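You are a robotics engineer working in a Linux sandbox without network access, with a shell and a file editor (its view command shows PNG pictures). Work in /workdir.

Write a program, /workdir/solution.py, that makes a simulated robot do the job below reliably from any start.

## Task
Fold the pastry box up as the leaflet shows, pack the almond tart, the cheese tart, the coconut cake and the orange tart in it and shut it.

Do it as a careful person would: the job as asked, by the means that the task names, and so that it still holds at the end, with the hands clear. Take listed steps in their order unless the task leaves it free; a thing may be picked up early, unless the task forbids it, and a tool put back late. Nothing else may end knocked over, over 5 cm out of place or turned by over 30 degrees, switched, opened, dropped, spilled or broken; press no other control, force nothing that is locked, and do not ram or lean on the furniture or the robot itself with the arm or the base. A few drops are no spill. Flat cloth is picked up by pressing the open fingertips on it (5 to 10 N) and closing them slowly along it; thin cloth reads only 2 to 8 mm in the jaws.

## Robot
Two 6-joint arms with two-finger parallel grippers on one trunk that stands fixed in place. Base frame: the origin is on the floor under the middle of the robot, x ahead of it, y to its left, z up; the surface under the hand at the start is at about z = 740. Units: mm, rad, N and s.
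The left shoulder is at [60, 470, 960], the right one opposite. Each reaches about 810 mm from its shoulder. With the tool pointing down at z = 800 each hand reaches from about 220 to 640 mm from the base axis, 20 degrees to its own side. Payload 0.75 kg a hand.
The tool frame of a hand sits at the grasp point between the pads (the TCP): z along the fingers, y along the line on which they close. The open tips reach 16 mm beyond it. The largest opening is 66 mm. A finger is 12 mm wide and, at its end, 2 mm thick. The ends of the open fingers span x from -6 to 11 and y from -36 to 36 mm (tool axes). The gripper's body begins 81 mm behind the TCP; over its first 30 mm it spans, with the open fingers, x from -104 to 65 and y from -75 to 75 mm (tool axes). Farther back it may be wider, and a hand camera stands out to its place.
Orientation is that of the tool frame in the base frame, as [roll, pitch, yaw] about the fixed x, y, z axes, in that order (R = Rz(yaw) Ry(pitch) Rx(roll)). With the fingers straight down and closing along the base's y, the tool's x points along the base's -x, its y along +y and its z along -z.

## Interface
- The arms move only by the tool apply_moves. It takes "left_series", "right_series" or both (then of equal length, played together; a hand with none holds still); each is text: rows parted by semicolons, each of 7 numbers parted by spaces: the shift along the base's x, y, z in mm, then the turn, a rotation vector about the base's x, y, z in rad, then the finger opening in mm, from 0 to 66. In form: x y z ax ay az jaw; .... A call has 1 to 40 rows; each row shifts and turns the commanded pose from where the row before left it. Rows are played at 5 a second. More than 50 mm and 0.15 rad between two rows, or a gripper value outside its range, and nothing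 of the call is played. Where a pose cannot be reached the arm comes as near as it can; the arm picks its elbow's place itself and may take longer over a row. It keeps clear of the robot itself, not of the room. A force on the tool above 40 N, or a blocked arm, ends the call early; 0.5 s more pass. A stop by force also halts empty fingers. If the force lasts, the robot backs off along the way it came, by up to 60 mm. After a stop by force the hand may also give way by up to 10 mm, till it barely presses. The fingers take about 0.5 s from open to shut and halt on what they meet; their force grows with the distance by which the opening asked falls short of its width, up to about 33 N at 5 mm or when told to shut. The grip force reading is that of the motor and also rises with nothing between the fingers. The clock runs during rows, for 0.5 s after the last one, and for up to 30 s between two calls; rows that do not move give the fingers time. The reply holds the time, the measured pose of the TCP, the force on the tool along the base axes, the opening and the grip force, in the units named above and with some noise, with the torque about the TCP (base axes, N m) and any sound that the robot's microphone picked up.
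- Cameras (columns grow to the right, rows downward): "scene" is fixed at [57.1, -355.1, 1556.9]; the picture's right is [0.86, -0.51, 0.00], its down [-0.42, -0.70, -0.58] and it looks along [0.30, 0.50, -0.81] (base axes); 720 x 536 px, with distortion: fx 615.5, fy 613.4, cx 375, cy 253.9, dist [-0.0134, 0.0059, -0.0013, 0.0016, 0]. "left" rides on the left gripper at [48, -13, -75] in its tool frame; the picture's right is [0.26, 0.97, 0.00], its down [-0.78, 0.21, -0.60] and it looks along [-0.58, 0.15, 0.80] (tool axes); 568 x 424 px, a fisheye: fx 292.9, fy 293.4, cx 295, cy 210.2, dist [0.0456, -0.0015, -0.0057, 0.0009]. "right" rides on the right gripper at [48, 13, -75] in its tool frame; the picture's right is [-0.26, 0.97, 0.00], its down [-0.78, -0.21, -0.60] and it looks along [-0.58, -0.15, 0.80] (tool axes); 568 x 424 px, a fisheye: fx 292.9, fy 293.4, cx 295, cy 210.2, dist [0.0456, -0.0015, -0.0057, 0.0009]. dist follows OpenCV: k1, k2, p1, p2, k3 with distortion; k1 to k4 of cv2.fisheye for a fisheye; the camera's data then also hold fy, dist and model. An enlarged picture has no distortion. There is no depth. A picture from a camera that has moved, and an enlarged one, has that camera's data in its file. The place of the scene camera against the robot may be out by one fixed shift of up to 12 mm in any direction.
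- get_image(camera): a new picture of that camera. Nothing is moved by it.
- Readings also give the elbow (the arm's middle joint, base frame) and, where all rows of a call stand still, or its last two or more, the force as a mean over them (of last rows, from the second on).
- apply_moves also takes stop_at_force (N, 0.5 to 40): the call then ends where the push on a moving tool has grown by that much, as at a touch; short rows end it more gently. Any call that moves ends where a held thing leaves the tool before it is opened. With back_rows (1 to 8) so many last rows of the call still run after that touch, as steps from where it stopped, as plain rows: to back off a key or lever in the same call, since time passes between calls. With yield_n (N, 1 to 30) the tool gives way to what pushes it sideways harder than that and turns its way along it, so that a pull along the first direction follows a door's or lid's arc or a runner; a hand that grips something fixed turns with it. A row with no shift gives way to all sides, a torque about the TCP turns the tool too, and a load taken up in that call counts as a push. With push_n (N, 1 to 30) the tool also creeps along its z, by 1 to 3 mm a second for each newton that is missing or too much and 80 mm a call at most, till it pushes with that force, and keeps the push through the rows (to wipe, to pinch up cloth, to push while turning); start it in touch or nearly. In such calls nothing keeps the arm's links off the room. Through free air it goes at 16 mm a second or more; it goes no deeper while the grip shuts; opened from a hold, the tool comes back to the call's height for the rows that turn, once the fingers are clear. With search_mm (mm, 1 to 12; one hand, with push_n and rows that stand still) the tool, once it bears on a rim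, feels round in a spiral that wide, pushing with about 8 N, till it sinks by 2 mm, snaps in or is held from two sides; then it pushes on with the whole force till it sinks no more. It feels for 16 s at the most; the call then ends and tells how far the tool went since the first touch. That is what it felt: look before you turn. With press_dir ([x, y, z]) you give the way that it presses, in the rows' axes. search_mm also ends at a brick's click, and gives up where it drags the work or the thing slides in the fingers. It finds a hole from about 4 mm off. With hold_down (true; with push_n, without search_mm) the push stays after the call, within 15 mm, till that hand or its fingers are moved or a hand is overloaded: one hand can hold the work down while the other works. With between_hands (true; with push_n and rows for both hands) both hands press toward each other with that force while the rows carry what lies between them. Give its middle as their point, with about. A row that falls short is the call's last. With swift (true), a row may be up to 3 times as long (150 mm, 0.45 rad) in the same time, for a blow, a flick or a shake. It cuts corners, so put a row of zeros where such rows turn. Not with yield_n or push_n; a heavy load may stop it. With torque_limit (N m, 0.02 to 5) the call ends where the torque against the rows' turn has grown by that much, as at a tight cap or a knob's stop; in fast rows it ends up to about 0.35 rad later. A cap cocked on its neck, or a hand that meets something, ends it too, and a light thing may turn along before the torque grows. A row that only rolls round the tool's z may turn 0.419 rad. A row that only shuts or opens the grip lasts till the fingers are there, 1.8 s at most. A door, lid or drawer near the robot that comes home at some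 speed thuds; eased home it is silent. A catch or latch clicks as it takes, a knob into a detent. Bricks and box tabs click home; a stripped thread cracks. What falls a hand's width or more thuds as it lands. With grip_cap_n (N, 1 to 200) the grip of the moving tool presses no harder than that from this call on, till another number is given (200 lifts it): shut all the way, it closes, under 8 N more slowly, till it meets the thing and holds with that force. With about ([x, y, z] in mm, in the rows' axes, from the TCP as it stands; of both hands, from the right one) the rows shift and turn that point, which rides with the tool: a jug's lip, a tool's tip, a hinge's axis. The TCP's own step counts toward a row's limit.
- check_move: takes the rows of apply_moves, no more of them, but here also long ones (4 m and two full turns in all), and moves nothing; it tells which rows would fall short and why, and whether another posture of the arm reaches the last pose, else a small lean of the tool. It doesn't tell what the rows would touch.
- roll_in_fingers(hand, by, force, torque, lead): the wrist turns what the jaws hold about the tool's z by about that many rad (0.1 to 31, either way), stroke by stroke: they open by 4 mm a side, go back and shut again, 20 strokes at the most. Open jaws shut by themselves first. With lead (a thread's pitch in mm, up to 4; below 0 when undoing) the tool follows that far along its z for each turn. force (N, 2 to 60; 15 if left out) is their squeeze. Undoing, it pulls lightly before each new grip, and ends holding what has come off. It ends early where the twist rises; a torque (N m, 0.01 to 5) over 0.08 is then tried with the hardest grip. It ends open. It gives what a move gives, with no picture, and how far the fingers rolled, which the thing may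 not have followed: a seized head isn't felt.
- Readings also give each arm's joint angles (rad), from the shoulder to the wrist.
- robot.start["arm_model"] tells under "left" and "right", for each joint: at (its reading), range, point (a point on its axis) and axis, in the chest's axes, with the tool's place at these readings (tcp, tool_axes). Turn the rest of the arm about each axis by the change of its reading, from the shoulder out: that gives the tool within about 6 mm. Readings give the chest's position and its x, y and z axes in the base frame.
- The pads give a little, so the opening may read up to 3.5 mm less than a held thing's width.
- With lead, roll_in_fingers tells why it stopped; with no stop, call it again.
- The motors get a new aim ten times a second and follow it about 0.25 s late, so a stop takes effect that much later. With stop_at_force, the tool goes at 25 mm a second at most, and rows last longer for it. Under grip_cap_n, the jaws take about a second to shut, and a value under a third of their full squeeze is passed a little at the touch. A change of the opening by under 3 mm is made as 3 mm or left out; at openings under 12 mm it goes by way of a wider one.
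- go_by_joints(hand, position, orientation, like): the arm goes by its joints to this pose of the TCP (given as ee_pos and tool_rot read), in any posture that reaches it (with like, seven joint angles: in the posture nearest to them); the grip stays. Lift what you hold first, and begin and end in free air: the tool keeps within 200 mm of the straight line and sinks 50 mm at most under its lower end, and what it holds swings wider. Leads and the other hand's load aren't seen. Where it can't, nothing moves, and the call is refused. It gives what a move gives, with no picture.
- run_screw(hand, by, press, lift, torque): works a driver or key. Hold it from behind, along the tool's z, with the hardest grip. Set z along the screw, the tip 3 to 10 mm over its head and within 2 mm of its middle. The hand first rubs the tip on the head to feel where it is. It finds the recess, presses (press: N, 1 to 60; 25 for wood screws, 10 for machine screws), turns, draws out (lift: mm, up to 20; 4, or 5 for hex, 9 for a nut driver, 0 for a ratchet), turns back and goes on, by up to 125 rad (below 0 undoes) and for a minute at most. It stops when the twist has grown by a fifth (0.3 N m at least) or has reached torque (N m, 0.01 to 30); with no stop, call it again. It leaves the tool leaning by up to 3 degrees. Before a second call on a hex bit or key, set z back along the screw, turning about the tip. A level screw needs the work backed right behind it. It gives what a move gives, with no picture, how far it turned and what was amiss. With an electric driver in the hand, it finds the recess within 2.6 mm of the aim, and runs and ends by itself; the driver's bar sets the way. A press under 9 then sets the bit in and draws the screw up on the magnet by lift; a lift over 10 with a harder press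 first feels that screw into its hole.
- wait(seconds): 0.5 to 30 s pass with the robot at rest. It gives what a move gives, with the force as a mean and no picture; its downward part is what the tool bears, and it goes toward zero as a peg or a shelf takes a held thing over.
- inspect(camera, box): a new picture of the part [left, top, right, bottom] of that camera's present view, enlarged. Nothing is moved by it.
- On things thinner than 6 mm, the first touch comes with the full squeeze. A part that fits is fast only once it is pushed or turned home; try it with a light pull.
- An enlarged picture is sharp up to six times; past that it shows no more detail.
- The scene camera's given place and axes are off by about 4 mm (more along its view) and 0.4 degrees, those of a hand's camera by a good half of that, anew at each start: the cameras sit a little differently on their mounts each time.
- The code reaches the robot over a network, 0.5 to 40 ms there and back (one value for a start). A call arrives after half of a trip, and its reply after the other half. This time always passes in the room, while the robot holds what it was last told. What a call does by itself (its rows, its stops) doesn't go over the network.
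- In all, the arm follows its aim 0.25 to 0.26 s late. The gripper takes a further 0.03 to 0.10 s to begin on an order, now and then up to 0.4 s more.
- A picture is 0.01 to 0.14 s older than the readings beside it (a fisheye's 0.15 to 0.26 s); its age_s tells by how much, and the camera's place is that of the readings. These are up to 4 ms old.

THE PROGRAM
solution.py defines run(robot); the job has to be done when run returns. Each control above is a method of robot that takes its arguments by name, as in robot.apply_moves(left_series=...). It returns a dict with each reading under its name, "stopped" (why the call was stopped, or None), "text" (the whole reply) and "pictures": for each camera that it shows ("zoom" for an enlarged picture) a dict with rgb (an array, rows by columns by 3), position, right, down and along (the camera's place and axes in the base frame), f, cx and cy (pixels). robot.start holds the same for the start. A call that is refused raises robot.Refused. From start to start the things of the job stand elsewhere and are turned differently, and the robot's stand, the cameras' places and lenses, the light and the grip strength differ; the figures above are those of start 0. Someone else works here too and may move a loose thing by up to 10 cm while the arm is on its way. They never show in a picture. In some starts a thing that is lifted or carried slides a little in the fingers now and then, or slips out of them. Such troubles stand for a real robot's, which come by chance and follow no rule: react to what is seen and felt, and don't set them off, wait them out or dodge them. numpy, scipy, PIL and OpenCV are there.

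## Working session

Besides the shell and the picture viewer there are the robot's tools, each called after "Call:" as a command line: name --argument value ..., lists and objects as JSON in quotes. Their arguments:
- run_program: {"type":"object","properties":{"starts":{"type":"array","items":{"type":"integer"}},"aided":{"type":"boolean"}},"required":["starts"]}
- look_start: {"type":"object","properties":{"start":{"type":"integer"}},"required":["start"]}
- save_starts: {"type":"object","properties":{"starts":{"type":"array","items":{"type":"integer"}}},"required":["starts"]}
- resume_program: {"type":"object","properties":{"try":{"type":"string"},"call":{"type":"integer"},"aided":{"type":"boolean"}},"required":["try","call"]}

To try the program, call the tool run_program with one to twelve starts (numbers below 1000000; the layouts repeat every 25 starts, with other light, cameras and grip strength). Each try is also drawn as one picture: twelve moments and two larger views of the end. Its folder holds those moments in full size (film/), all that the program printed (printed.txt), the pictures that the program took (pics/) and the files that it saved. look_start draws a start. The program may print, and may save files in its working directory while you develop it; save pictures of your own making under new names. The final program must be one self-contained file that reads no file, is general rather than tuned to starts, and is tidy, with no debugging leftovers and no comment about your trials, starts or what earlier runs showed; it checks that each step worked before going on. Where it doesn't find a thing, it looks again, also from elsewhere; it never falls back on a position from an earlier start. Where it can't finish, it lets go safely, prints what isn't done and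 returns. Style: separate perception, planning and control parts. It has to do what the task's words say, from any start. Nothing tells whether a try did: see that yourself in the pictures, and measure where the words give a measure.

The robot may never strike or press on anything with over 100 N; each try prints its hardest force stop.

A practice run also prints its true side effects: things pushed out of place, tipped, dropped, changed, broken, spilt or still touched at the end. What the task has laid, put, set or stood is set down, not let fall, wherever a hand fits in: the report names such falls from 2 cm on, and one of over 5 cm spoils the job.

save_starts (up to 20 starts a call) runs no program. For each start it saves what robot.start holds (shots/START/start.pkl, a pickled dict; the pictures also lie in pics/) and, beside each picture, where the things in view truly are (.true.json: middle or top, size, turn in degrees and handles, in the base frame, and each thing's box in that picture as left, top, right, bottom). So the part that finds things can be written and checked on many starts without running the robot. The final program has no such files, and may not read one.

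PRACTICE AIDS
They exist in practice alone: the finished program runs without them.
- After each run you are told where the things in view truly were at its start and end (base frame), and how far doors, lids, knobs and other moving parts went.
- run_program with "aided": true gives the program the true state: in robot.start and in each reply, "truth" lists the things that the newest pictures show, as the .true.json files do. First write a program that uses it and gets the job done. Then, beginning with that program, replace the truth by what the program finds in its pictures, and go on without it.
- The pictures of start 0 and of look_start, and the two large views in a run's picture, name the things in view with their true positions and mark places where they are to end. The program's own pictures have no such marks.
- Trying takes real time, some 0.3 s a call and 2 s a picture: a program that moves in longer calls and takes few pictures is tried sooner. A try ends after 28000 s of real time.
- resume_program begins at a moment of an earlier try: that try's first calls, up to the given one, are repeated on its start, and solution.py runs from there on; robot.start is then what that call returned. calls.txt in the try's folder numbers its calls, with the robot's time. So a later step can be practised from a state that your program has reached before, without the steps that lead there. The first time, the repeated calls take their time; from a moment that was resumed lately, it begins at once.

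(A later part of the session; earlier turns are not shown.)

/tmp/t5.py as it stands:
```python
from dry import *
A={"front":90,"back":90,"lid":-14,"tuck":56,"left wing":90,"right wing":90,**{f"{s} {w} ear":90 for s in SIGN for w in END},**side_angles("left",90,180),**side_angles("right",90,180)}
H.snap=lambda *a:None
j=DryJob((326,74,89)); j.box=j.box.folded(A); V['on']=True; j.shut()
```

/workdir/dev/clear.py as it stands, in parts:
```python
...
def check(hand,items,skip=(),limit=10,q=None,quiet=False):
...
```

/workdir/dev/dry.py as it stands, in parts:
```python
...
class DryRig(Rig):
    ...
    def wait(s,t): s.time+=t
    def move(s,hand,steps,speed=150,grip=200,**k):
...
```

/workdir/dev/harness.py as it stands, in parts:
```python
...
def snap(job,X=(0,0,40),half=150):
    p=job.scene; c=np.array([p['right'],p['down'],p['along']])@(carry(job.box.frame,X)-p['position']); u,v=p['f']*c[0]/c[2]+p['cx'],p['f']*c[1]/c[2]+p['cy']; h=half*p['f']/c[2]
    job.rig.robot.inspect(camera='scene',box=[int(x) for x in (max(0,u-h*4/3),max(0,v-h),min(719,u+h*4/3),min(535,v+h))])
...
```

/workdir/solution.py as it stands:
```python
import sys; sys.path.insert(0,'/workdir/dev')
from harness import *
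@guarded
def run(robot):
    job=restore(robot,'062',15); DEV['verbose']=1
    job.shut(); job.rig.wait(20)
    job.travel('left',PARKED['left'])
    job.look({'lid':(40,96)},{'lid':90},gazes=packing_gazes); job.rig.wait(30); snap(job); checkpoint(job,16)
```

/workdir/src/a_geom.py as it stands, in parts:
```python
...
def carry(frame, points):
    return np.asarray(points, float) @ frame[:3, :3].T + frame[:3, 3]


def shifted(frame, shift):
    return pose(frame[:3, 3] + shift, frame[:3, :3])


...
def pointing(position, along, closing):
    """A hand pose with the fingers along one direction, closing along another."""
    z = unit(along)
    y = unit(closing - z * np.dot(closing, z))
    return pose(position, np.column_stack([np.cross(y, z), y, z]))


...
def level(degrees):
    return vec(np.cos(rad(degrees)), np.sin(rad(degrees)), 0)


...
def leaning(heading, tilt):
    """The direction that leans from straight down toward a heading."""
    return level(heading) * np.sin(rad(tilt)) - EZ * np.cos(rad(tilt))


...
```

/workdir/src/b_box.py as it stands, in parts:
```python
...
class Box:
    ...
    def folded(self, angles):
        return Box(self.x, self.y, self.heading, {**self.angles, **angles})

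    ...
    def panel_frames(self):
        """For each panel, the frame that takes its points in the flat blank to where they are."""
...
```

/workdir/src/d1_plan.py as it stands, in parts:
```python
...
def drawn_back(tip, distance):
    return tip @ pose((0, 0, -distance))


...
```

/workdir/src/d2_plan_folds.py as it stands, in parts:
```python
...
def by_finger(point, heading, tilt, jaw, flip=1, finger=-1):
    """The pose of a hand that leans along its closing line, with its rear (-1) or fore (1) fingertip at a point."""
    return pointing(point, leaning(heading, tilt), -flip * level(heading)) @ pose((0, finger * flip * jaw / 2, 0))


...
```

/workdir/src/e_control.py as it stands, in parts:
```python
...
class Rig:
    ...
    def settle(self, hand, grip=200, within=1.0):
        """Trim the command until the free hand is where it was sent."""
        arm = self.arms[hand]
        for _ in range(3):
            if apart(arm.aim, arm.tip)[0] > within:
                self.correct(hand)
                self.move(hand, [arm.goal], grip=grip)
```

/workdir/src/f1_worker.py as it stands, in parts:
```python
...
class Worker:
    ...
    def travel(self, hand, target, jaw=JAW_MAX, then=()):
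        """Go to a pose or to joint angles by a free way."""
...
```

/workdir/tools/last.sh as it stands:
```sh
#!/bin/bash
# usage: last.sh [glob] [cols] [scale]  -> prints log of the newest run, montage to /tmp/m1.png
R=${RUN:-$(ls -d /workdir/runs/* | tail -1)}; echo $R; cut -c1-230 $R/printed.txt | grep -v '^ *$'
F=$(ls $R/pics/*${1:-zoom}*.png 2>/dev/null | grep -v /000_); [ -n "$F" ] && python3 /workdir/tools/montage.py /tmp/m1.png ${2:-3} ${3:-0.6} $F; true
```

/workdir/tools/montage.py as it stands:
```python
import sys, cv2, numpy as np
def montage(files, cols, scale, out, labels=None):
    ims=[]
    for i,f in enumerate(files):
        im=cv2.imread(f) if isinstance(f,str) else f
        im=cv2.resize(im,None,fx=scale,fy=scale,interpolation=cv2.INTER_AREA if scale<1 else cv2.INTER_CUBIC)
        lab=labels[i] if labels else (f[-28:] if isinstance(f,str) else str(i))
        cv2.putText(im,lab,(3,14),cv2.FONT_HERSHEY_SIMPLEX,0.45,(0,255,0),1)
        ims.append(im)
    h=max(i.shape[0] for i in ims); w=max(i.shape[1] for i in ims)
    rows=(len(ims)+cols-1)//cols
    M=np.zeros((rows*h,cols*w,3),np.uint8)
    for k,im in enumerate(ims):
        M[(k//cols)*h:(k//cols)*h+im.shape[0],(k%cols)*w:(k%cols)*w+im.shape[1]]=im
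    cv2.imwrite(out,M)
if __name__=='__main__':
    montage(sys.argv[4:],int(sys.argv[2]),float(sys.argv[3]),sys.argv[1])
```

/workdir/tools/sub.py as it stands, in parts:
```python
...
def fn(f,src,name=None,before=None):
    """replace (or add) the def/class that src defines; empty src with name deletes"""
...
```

View /tmp/m1.png

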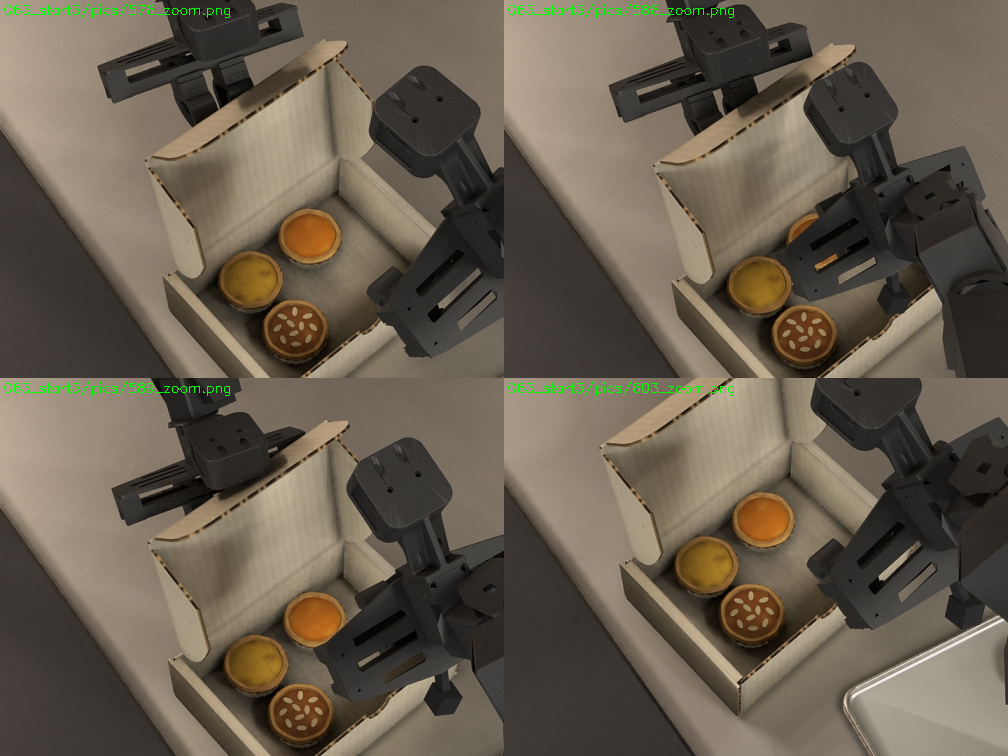

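```bash
cd /workdir; cat > /tmp/e.py <<'E'
from sub import *
fn('d3','''
def backstop(box, wall):
    """The pose of the open hand whose fingertips keep the box from sliding toward one of its walls."""
    heading, tilt = (0, 55) if wall == "front" else (180, 25)
    return box.frame @ pointing((END[wall] * (WALL_X + 6), 0, 27), leaning(heading, tilt), level(heading + 90))
''',before='lid_press')
fn('d3','''
def lid_press(box, angle):
    """The pose of the shut left fingers that push the lid over to an angle from behind."""
    point = carry(box.folded({"lid": angle}).panel_frames()["lid"], (LID_X + 90, 0, -2))
    return pointing(point, leaning(box.heading + 165, np.interp(angle, (0, 60), (50, 25))), level(box.heading - 105))
''')
fn('d3','''
def tucking(box, lid, tuck):
    """The pose and opening of the hand astride the lid's far edge, which have the lid and the tuck at these angles."""
    frames = box.folded({"lid": lid, "tuck": tuck}).panel_frames()
    tilt = max(12, lid + tuck / 2 - 90)
    jaw = np.interp(tuck, (80, 100, 116), (JAW_MAX, 42, 35))
    return by_finger(carry(frames["tuck"], (TUCK_X + 30, 0, 0)), box.heading, tilt, jaw, -1), jaw
''',name='tuck_press')
fn('d3','''
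def pressing_home(box, lid):
    """The pose of the open hand whose fore fingertip presses the lid down to an angle."""
    point = carry(box.folded({"lid": lid}).panel_frames()["lid"], (TUCK_X - 30, 0, 0))
    return by_finger(point, box.heading, 20, JAW_MAX, -1, finger=1)
''')
fn('f2','''
    def stop_box(self, hand, wall):
        stop = backstop(self.box, wall)
        self.travel(hand, drawn_back(stop, 70), then=[drawn_back(stop, 15)])
        self.rig.settle(hand, within=2)
        self.rig.move(hand, [stop], 40)
''',before='shut')
fn('f2','''
    def bring_lid_over(self):
        self.stop_box("right", "front")
        way = [lid_press(self.box, angle) for angle in np.linspace(self.box.angles["lid"] - 12, 58, 7)]
        self.travel("left", drawn_back(way[0], 50), 0, then=way[:1])
        self.rig.move("left", way[1:], 60)
        self.rig.wait(CREASE_TIME)
        snap(self, (0, 0, 80), 150)
        self.rig.move("left", way[-2:1:-1], 80)
        self.box = self.box.folded({"lid": 38})
        self.rig.move("right", [drawn_back(self.right.aim, 70)])
''',before='shut')
fn('f2','''
    def shut(self):
        """Steer the tuck inside the front wall, and press the lid home."""
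        self.stop_box("left", "back")
        first, jaw = tucking(self.box, self.box.angles["lid"], self.box.angles["tuck"])
        self.travel("right", shifted(first, 60 * EZ), jaw, then=[shifted(first, 15 * EZ)])
        self.rig.settle("right", within=2)
        self.rig.move("right", [first], 50)
        for part in (((48, 80), (53, 100)), ((60, 116),), ((70, 112),)):
            self.rig.move("right", [tucking(self.box, *angles) for angles in part], 50)
            self.rig.settle("right", within=2)
            snap(self, (0, 0, 80), 150)
        self.rig.move("right", [(pressing_home(self.box, angle), JAW_MAX) for angle in (72, 82, 92)], 40)
        self.rig.settle("right", within=2)
        self.rig.wait(CREASE_TIME)
        self.rig.move("right", [shifted(self.right.aim, 70 * EZ)], 60)
        self.rig.move("left", [drawn_back(self.left.aim, 70)])
        self.box = self.box.folded({"lid": 90, "tuck": 90})
''')
E
tools/py /tmp/e.py; sed -i 's/j.shut()/j.bring_lid_over(); j.shut()/' /tmp/t5.py; tools/py /tmp/t5.py; sed -i 's/job.shut()/job.bring_lid_over(); checkpoint(job,"a"); job.shut()/; s/(40,96)/(-30,96)/' solution.py
```

```text
   travel r 29 [  47   38  111  113   36 -145]  
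   stop_box r 2 [  49   40  108  114   36 -145] f/front 3 
   travel l 24 [  23   14  122   63   59 -126]  
   bring_lid_over l 12 [ 47  24  98  30  48 -77] cube/lid -1 rail/tuck -1 f/lid 9 
   bring_lid_over l 8 [  29   15  117   63   56 -118] cube/lid -1 rail/tuck -1 f/lid 9 
   bring_lid_over r 3 [  43   30  120  108   39 -144]  
   travel l 7 [ 40  22 120  44  28 -88] f/back 8 
   stop_box l 2 [ 41  25 119  46  27 -90] f/back 2 f/lid 8 
   travel r 28 [61 46 42  6 81 62]   ARMS 9
   shut r 2 [61 46 45  6 79 62] f/tuck -0  ARMS 5
   shut r 7 [60 42 62  7 64 59] f/tuck -1 f/lid 1  ARMS 2
   shut r 4 [57 35 82 22 41 44] f/tuck -1 f/lid -0  ARMS 25
   shut r 2 [55 34 92 41 30 24] f/tuck -0 cube/tuck 8 
   shut r 11 [57 39 84 16 41 47] rail/tuck -1 f/tuck -1  ARMS 39
   shut r 6 [57 32 81 14 50 50] f/tuck -0  ARMS 41
   shut l 3 [ 37  13 122  36  35 -82]  
```

```bash
cd /workdir; sed -i 's/else (180, 25)/else (180, 50)/' src/d3_plan_packing.py; cat >> /tmp/t5.py <<'E'
b=j.box.folded(A)
check('left',[(a,lid_press(b,a),0,b.folded({'lid':max(a,-14)})) for a in (-26,-14,0,20,40,58)])
check('right',[(a,backstop(b,'front'),66,b.folded({'lid':a})) for a in (20,40,58,66)],limit=25)
E
tools/py /tmp/t5.py | tail -20
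```

```text
   travel l 5 [  29   29  129   97   43 -151]  
   stop_box l 2 [  31   31  128  100   43 -152] f/back 3 
   travel r 28 [61 46 42  6 81 62]  
   shut r 2 [61 46 45  6 79 62] f/tuck -0 
   shut r 7 [60 42 62  7 64 59] f/tuck -1 f/lid 1 
   shut r 4 [57 35 82 22 41 44] f/tuck -1 f/lid -0 
   shut r 2 [55 34 92 41 30 24] f/tuck -0 cube/tuck 8 
   shut r 11 [57 39 84 16 41 47] rail/tuck -1 f/tuck -1 
   shut r 6 [57 32 81 14 50 50] f/tuck -0 
   shut l 3 [  21   20  134   86   46 -145]  
-26 [  23   14  122   63   59 -126]  
-14 [  25   14  120   63   58 -123]  f/lid -1 f/tuck 9
0 [  28   15  118   64   56 -120]  f/lid -0
20 [  36   16  112   54   51 -105]  f/lid 0
40 [ 42  19 105  42  48 -90]  f/lid 1
58 [ 47  24  98  30  48 -77]  f/lid 1
20 [  49   40  108  114   36 -145]  f/front 3 f/floor 21 f/table 22 cube/table 25
40 [  49   40  108  114   36 -145]  f/front 3 f/floor 21 f/table 22 d405/tuck 24 cube/table 25
58 [  49   40  108  114   36 -145]  f/front 3 f/floor 21 f/table 22 cube/table 25
66 [  49   40  108  114   36 -145]  f/front 3 f/tuck 12 f/floor 21 f/table 22 cube/table 25
```

Call:
resume_program --try "062_start3" --call 504 --aided true

```text
start 3: the program ran to its end; ended at 1091 s after 50 calls; force stops 0; side effects: none; picture: runs/064_start3/film.png
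truly, at the start (base frame, mm): pastry box middle [356.0, 138.0, 741.0], turned -75.0 degrees; almond tart middle [341.0, -297.0, 755.0], turned 82.0 degrees; pastry box inside top [360.0, 139.0, 743.0], turned -75.0 degrees; cheese tart middle [430.0, -310.0, 755.0], turned 122.0 degrees; coconut cake middle [355.0, -198.0, 755.0], turned 162.0 degrees; orange tart middle [444.0, -211.0, 755.0], turned -158.0 degrees; small baking tray middle [392.0, -254.0, 745.0], turned -8.0 degrees; red staff t-shirt middle [438.0, -487.0, 784.0], its own corners (two of the hem, then the upper outer ends) [[429.0, -393.0, 744.0], [457.0, -497.0, 742.0], [308.0, -406.0, 752.0], [497.0, -417.0, 741.0]], the middle of its top edge [405.0, -598.0, 745.0], 12% lying open; pastry box right front ear middle [293.0, -3.0, 741.0], turned to -0.0 degrees (shut 90.0, open 0.0); pastry box front wall middle [262.0, 113.0, 741.0], turned to 0.0 degrees (shut 90.0, open 0.0); pastry box right outer wall middle [387.0, 18.0, 741.0], turned to 0.0 degrees (shut 90.0, open 0.0); pastry box right wall top middle [396.0, -15.0, 741.0], turned to 0.0 degrees (shut 90.0, open 0.0); pastry box right inner wall middle [404.0, -47.0, 741.0], turned to 0.0 degrees (shut 90.0, open 0.0); pastry box right back ear middle [479.0, 46.0, 741.0], turned to 0.0 degrees (shut 90.0, open 0.0); pastry box left front ear middle [233.0, 229.0, 741.0], turned to -0.0 degrees (shut 90.0, open 0.0); pastry box back wall middle [450.0, 162.0, 741.0], turned to -0.0 degrees (shut 90.0, open 0.0)
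truly, at the end (base frame, mm): pastry box middle [335.0, 62.0, 741.0], turned -1.0 degrees; almond tart middle [303.0, 51.0, 754.0], turned 101.0 degrees; pastry box inside top [335.0, 66.0, 743.0], turned -1.0 degrees; cheese tart middle [303.0, 102.0, 754.0], turned 146.0 degrees; coconut cake middle [453.0, -208.0, 755.0], turned 160.0 degrees; orange tart middle [372.0, 100.0, 754.0], turned -138.0 degrees; pastry box tuck flap middle [334.0, -2.0, 890.0], turned to -5.2 degrees (shut 90.0, open 0.0); pastry box front wall middle [334.0, -4.0, 772.0], turned to 90.7 degrees (shut 90.0, open 0.0); pastry box lid middle [335.0, 73.0, 838.0], turned to 56.0 degrees (shut 90.0, open 0.0); pastry box right lid wing middle [416.0, 58.0, 820.0], turned to 92.3 degrees (shut 90.0, open 0.0); pastry box left lid wing middle [252.0, 60.0, 820.0], turned to 88.1 degrees (shut 90.0, open 0.0); pastry box left front ear middle [244.0, 27.0, 770.0], turned to 89.6 degrees (shut 90.0, open 0.0); pastry box right wall top middle [425.0, 61.0, 803.0], turned to 80.3 degrees (shut 90.0, open 0.0); pastry box left wall top middle [245.0, 64.0, 802.0], turned to 93.5 degrees (shut 90.0, open 0.0); pastry box right inner wall middle [421.0, 61.0, 774.0], turned to 98.9 degrees (shut 90.0, open 0.0); pastry box left inner wall middle [249.0, 63.0, 772.0], turned to 85.8 degrees (shut 90.0, open 0.0)
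truly, parts that move: pastry box right front ear turns from 90 (shut) to 0 (open) degrees: -0 at the start, -0 to 89.6 on the way, 89.6 at the end; pastry box front wall turns from 90 (shut) to 0 (open) degrees: 0 at the start, 0 to 91.3 on the way, 90.7 at the end; pastry box right outer wall turns from 90 (shut) to 0 (open) degrees: 0 at the start, 0 to 89.6 on the way, 89.6 at the end; pastry box right wall top turns from 90 (shut) to 0 (open) degrees: 0 at the start, 0 to 80.3 on the way, 80.3 at the end; pastry box right inner wall turns from 90 (shut) to 0 (open) degrees: 0 at the start, 0 to 98.9 on the way, 98.9 at the end; pastry box right back ear turns from 90 (shut) to 0 (open) degrees: 0 at the start, 0 to 0 on the way, 0 at the end; pastry box left front ear turns from 90 (shut) to 0 (open) degrees: -0 at the start, -0 to 89.6 on the way, 89.6 at the end; pastry box back wall turns from 90 (shut) to 0 (open) degrees: -0 at the start, -0 to 91.3 on the way, 91 at the end
```

```bash
cd /workdir; tools/last.sh zoom 3 0.55
```

```text
/workdir/runs/064_start3
  506 r [-84 -2 37] e[1 -2 1] F10 j65.8 box=(327,74,741,88,0) F=90.4 B=89.4 lid=-14.3 tuck=54.0 LF=89.6 RF=89.6 LB=89.6 RB=89.6 Lo=89.6 Lt=93.5 Li=85.8 Ro=89.6 Rt=80.3 Ri=98.9 Lw=87.6 Rw=92.5
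  507 r [-84 -3 35] e[1 -3 -0] F9 j65.8 
  508 r [-83 1 35] e[2 1 -0] F4 j65.8 
  509 r [-73 1 25] e[-0 1 -2] F10 j65.8 
  511 l [6 -18 121] e[15 -18 9] F24 j0.0 box=(346,61,768,86,23) B=91.3 lid=33.0
  512 wait l [5 -19 121] e[14 -19 9] F19 j0.0 lid=34.7
  514 l [69 3 152] e[2 3 -1] F13 j0.0 box=(328,75,741,88,0) lid=18.5 tuck=25.8
  515 r [-131 -2 64] e[-1 -2 -3] F14 j65.8 
== ck a call 515 t 983.3
  517 l [85 1 36] e[1 1 -0] F10 j65.7 
  518 l [72 -1 26] e[-0 -1 -1] F9 j65.7 box=(328,73,741,88,0)
  520 r [-12 -2 187] e[0 -2 -1] F20 j65.8 
  521 r [-11 1 189] e[1 1 1] F29 j65.8 
  522 r [-11 1 180] e[1 1 8] F15 j65.8 
  523 r [-31 -2 141] e[0 -2 23] F11 j41.9 box=(331,73,762,89,18) B=88.8 lid=66.6 tuck=18.5
  524 r [-33 -4 129] e[-1 -4 11] F14 j41.9 box=(333,72,773,89,28) lid=81.6 tuck=13.8
  525 r [-36 -6 120] e[-4 -6 2] F19 j41.7 box=(335,74,774,89,30) lid=86.8 tuck=9.0 Lw=88.8
  526 r [-37 -6 119] e[-5 -6 1] F22 j41.5 lid=88.6 tuck=7.6
  528 r [-41 -10 99] e[-7 -10 -5] F12 j33.3 box=(338,78,766,90,22) lid=91.5 tuck=-0.8
  529 r [-39 -9 100] e[-5 -9 -4] F11 j33.3 tuck=0.6
  530 r [-40 -10 100] e[-6 -10 -5] F9 j33.4 
  531 r [-27 16 103] e[7 16 -2] F9 j35.5 box=(320,73,768,88,23) lid=85.6 tuck=-1.3
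  533 r [-39 17 77] e[2 17 -10] F9 j36.1 box=(319,77,752,89,10) B=91.1 tuck=-14.3
  534 r [-39 15 78] e[2 15 -9] F5 j36.0 
  535 r [-39 7 83] e[1 7 -4] F6 j35.5 box=(328,74,755,89,12) lid=84.2 tuck=-9.0
  536 r [-40 2 85] e[1 2 -1] F6 j35.5 box=(333,73,757,89,14) tuck=-5.2
  538 r [-55 1 55] e[9 1 6] F7 j65.7 box=(335,74,741,89,0) lid=86.7 tuck=-27.5
  539 r [-57 3 52] e[7 3 3] F9 j66.0 box=(334,72,741,89,0) lid=88.1 tuck=-30.0
  540 r [-58 2 52] e[7 2 3] F13 j66.0 
  541 r [-59 2 52] e[5 2 3] F16 j66.0 box=(334,70,741,89,0)
  542 wait l [71 -1 22] e[-1 -1 -5] F1 j65.7 
  543 r [-71 -1 112] e[-7 -1 -6] F9 j65.7 box=(335,62,741,89,0) lid=57.1 tuck=-5.2
  544 l [125 0 70] e[-1 0 -2] F12 j65.7 
  545 wait l [125 2 72] e[-1 2 0] F6 j65.7 
  552 LOOK 0.76 [331.6  60.2  89.6] [335.  62.  89.] F=90 B=92 lid=55 tuck=90(-5) LF=90 RF=90 LB=90 RB=90 Lo=90 Lt=90(94) Li=90(86) Ro=90 Rt=90(80) Ri=90(99) Lw=86(88) Rw=94 0.7s
  553 wait l [464 -3 350] e[5 1 5] F2 j65.7 
== ck 16 call 554 t 1091.3
```

View /tmp/m1.png

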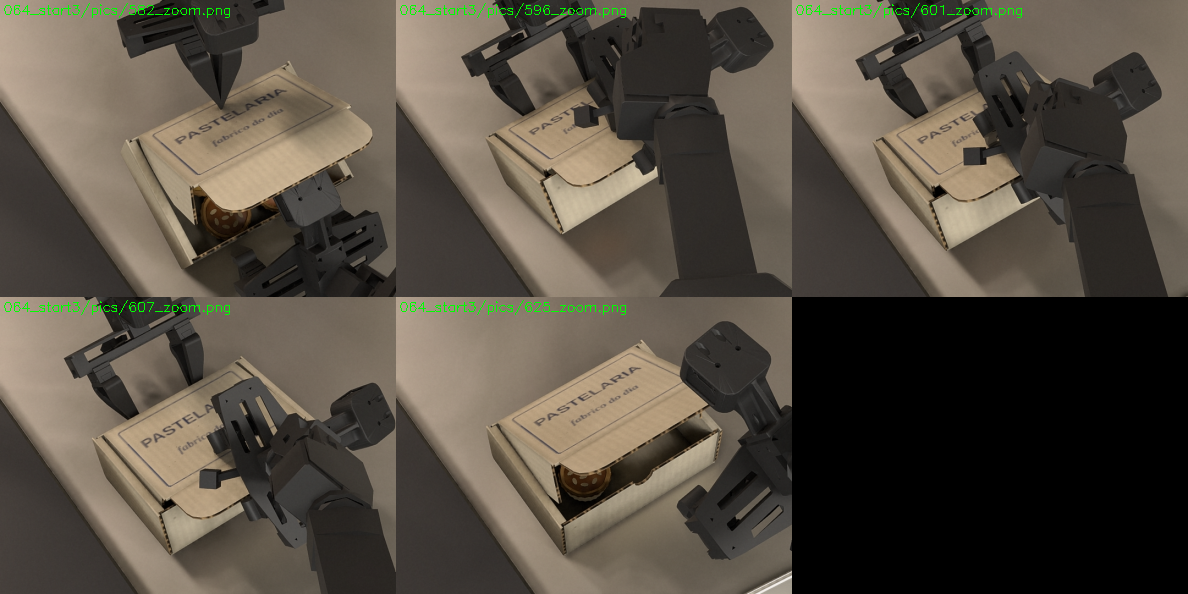

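```bash
cd /workdir; wc -l src/*.py dev/*.py tools/*
```

```text
   184 src/a_geom.py
    95 src/b_box.py
   177 src/c1_views.py
   169 src/c2_find_box.py
    56 src/c3_find_pastries.py
   146 src/d1_plan.py
   197 src/d2_plan_folds.py
    71 src/d3_plan_packing.py
   175 src/e_control.py
   100 src/f1_worker.py
   356 src/f2_job.py
    12 dev/caldata.py
    24 dev/calfit.py
    44 dev/clear.py
    42 dev/dry.py
    21 dev/e1.py
    58 dev/flatfit.py
    85 dev/harness.py
    15 dev/lay.py
    73 dev/lib0.py
    55 dev/ops.py
    29 tools/common.py
     4 tools/last.sh
    17 tools/montage.py
     2 tools/py
     6 tools/showlook.py
    24 tools/sub.py
  2237 total
```

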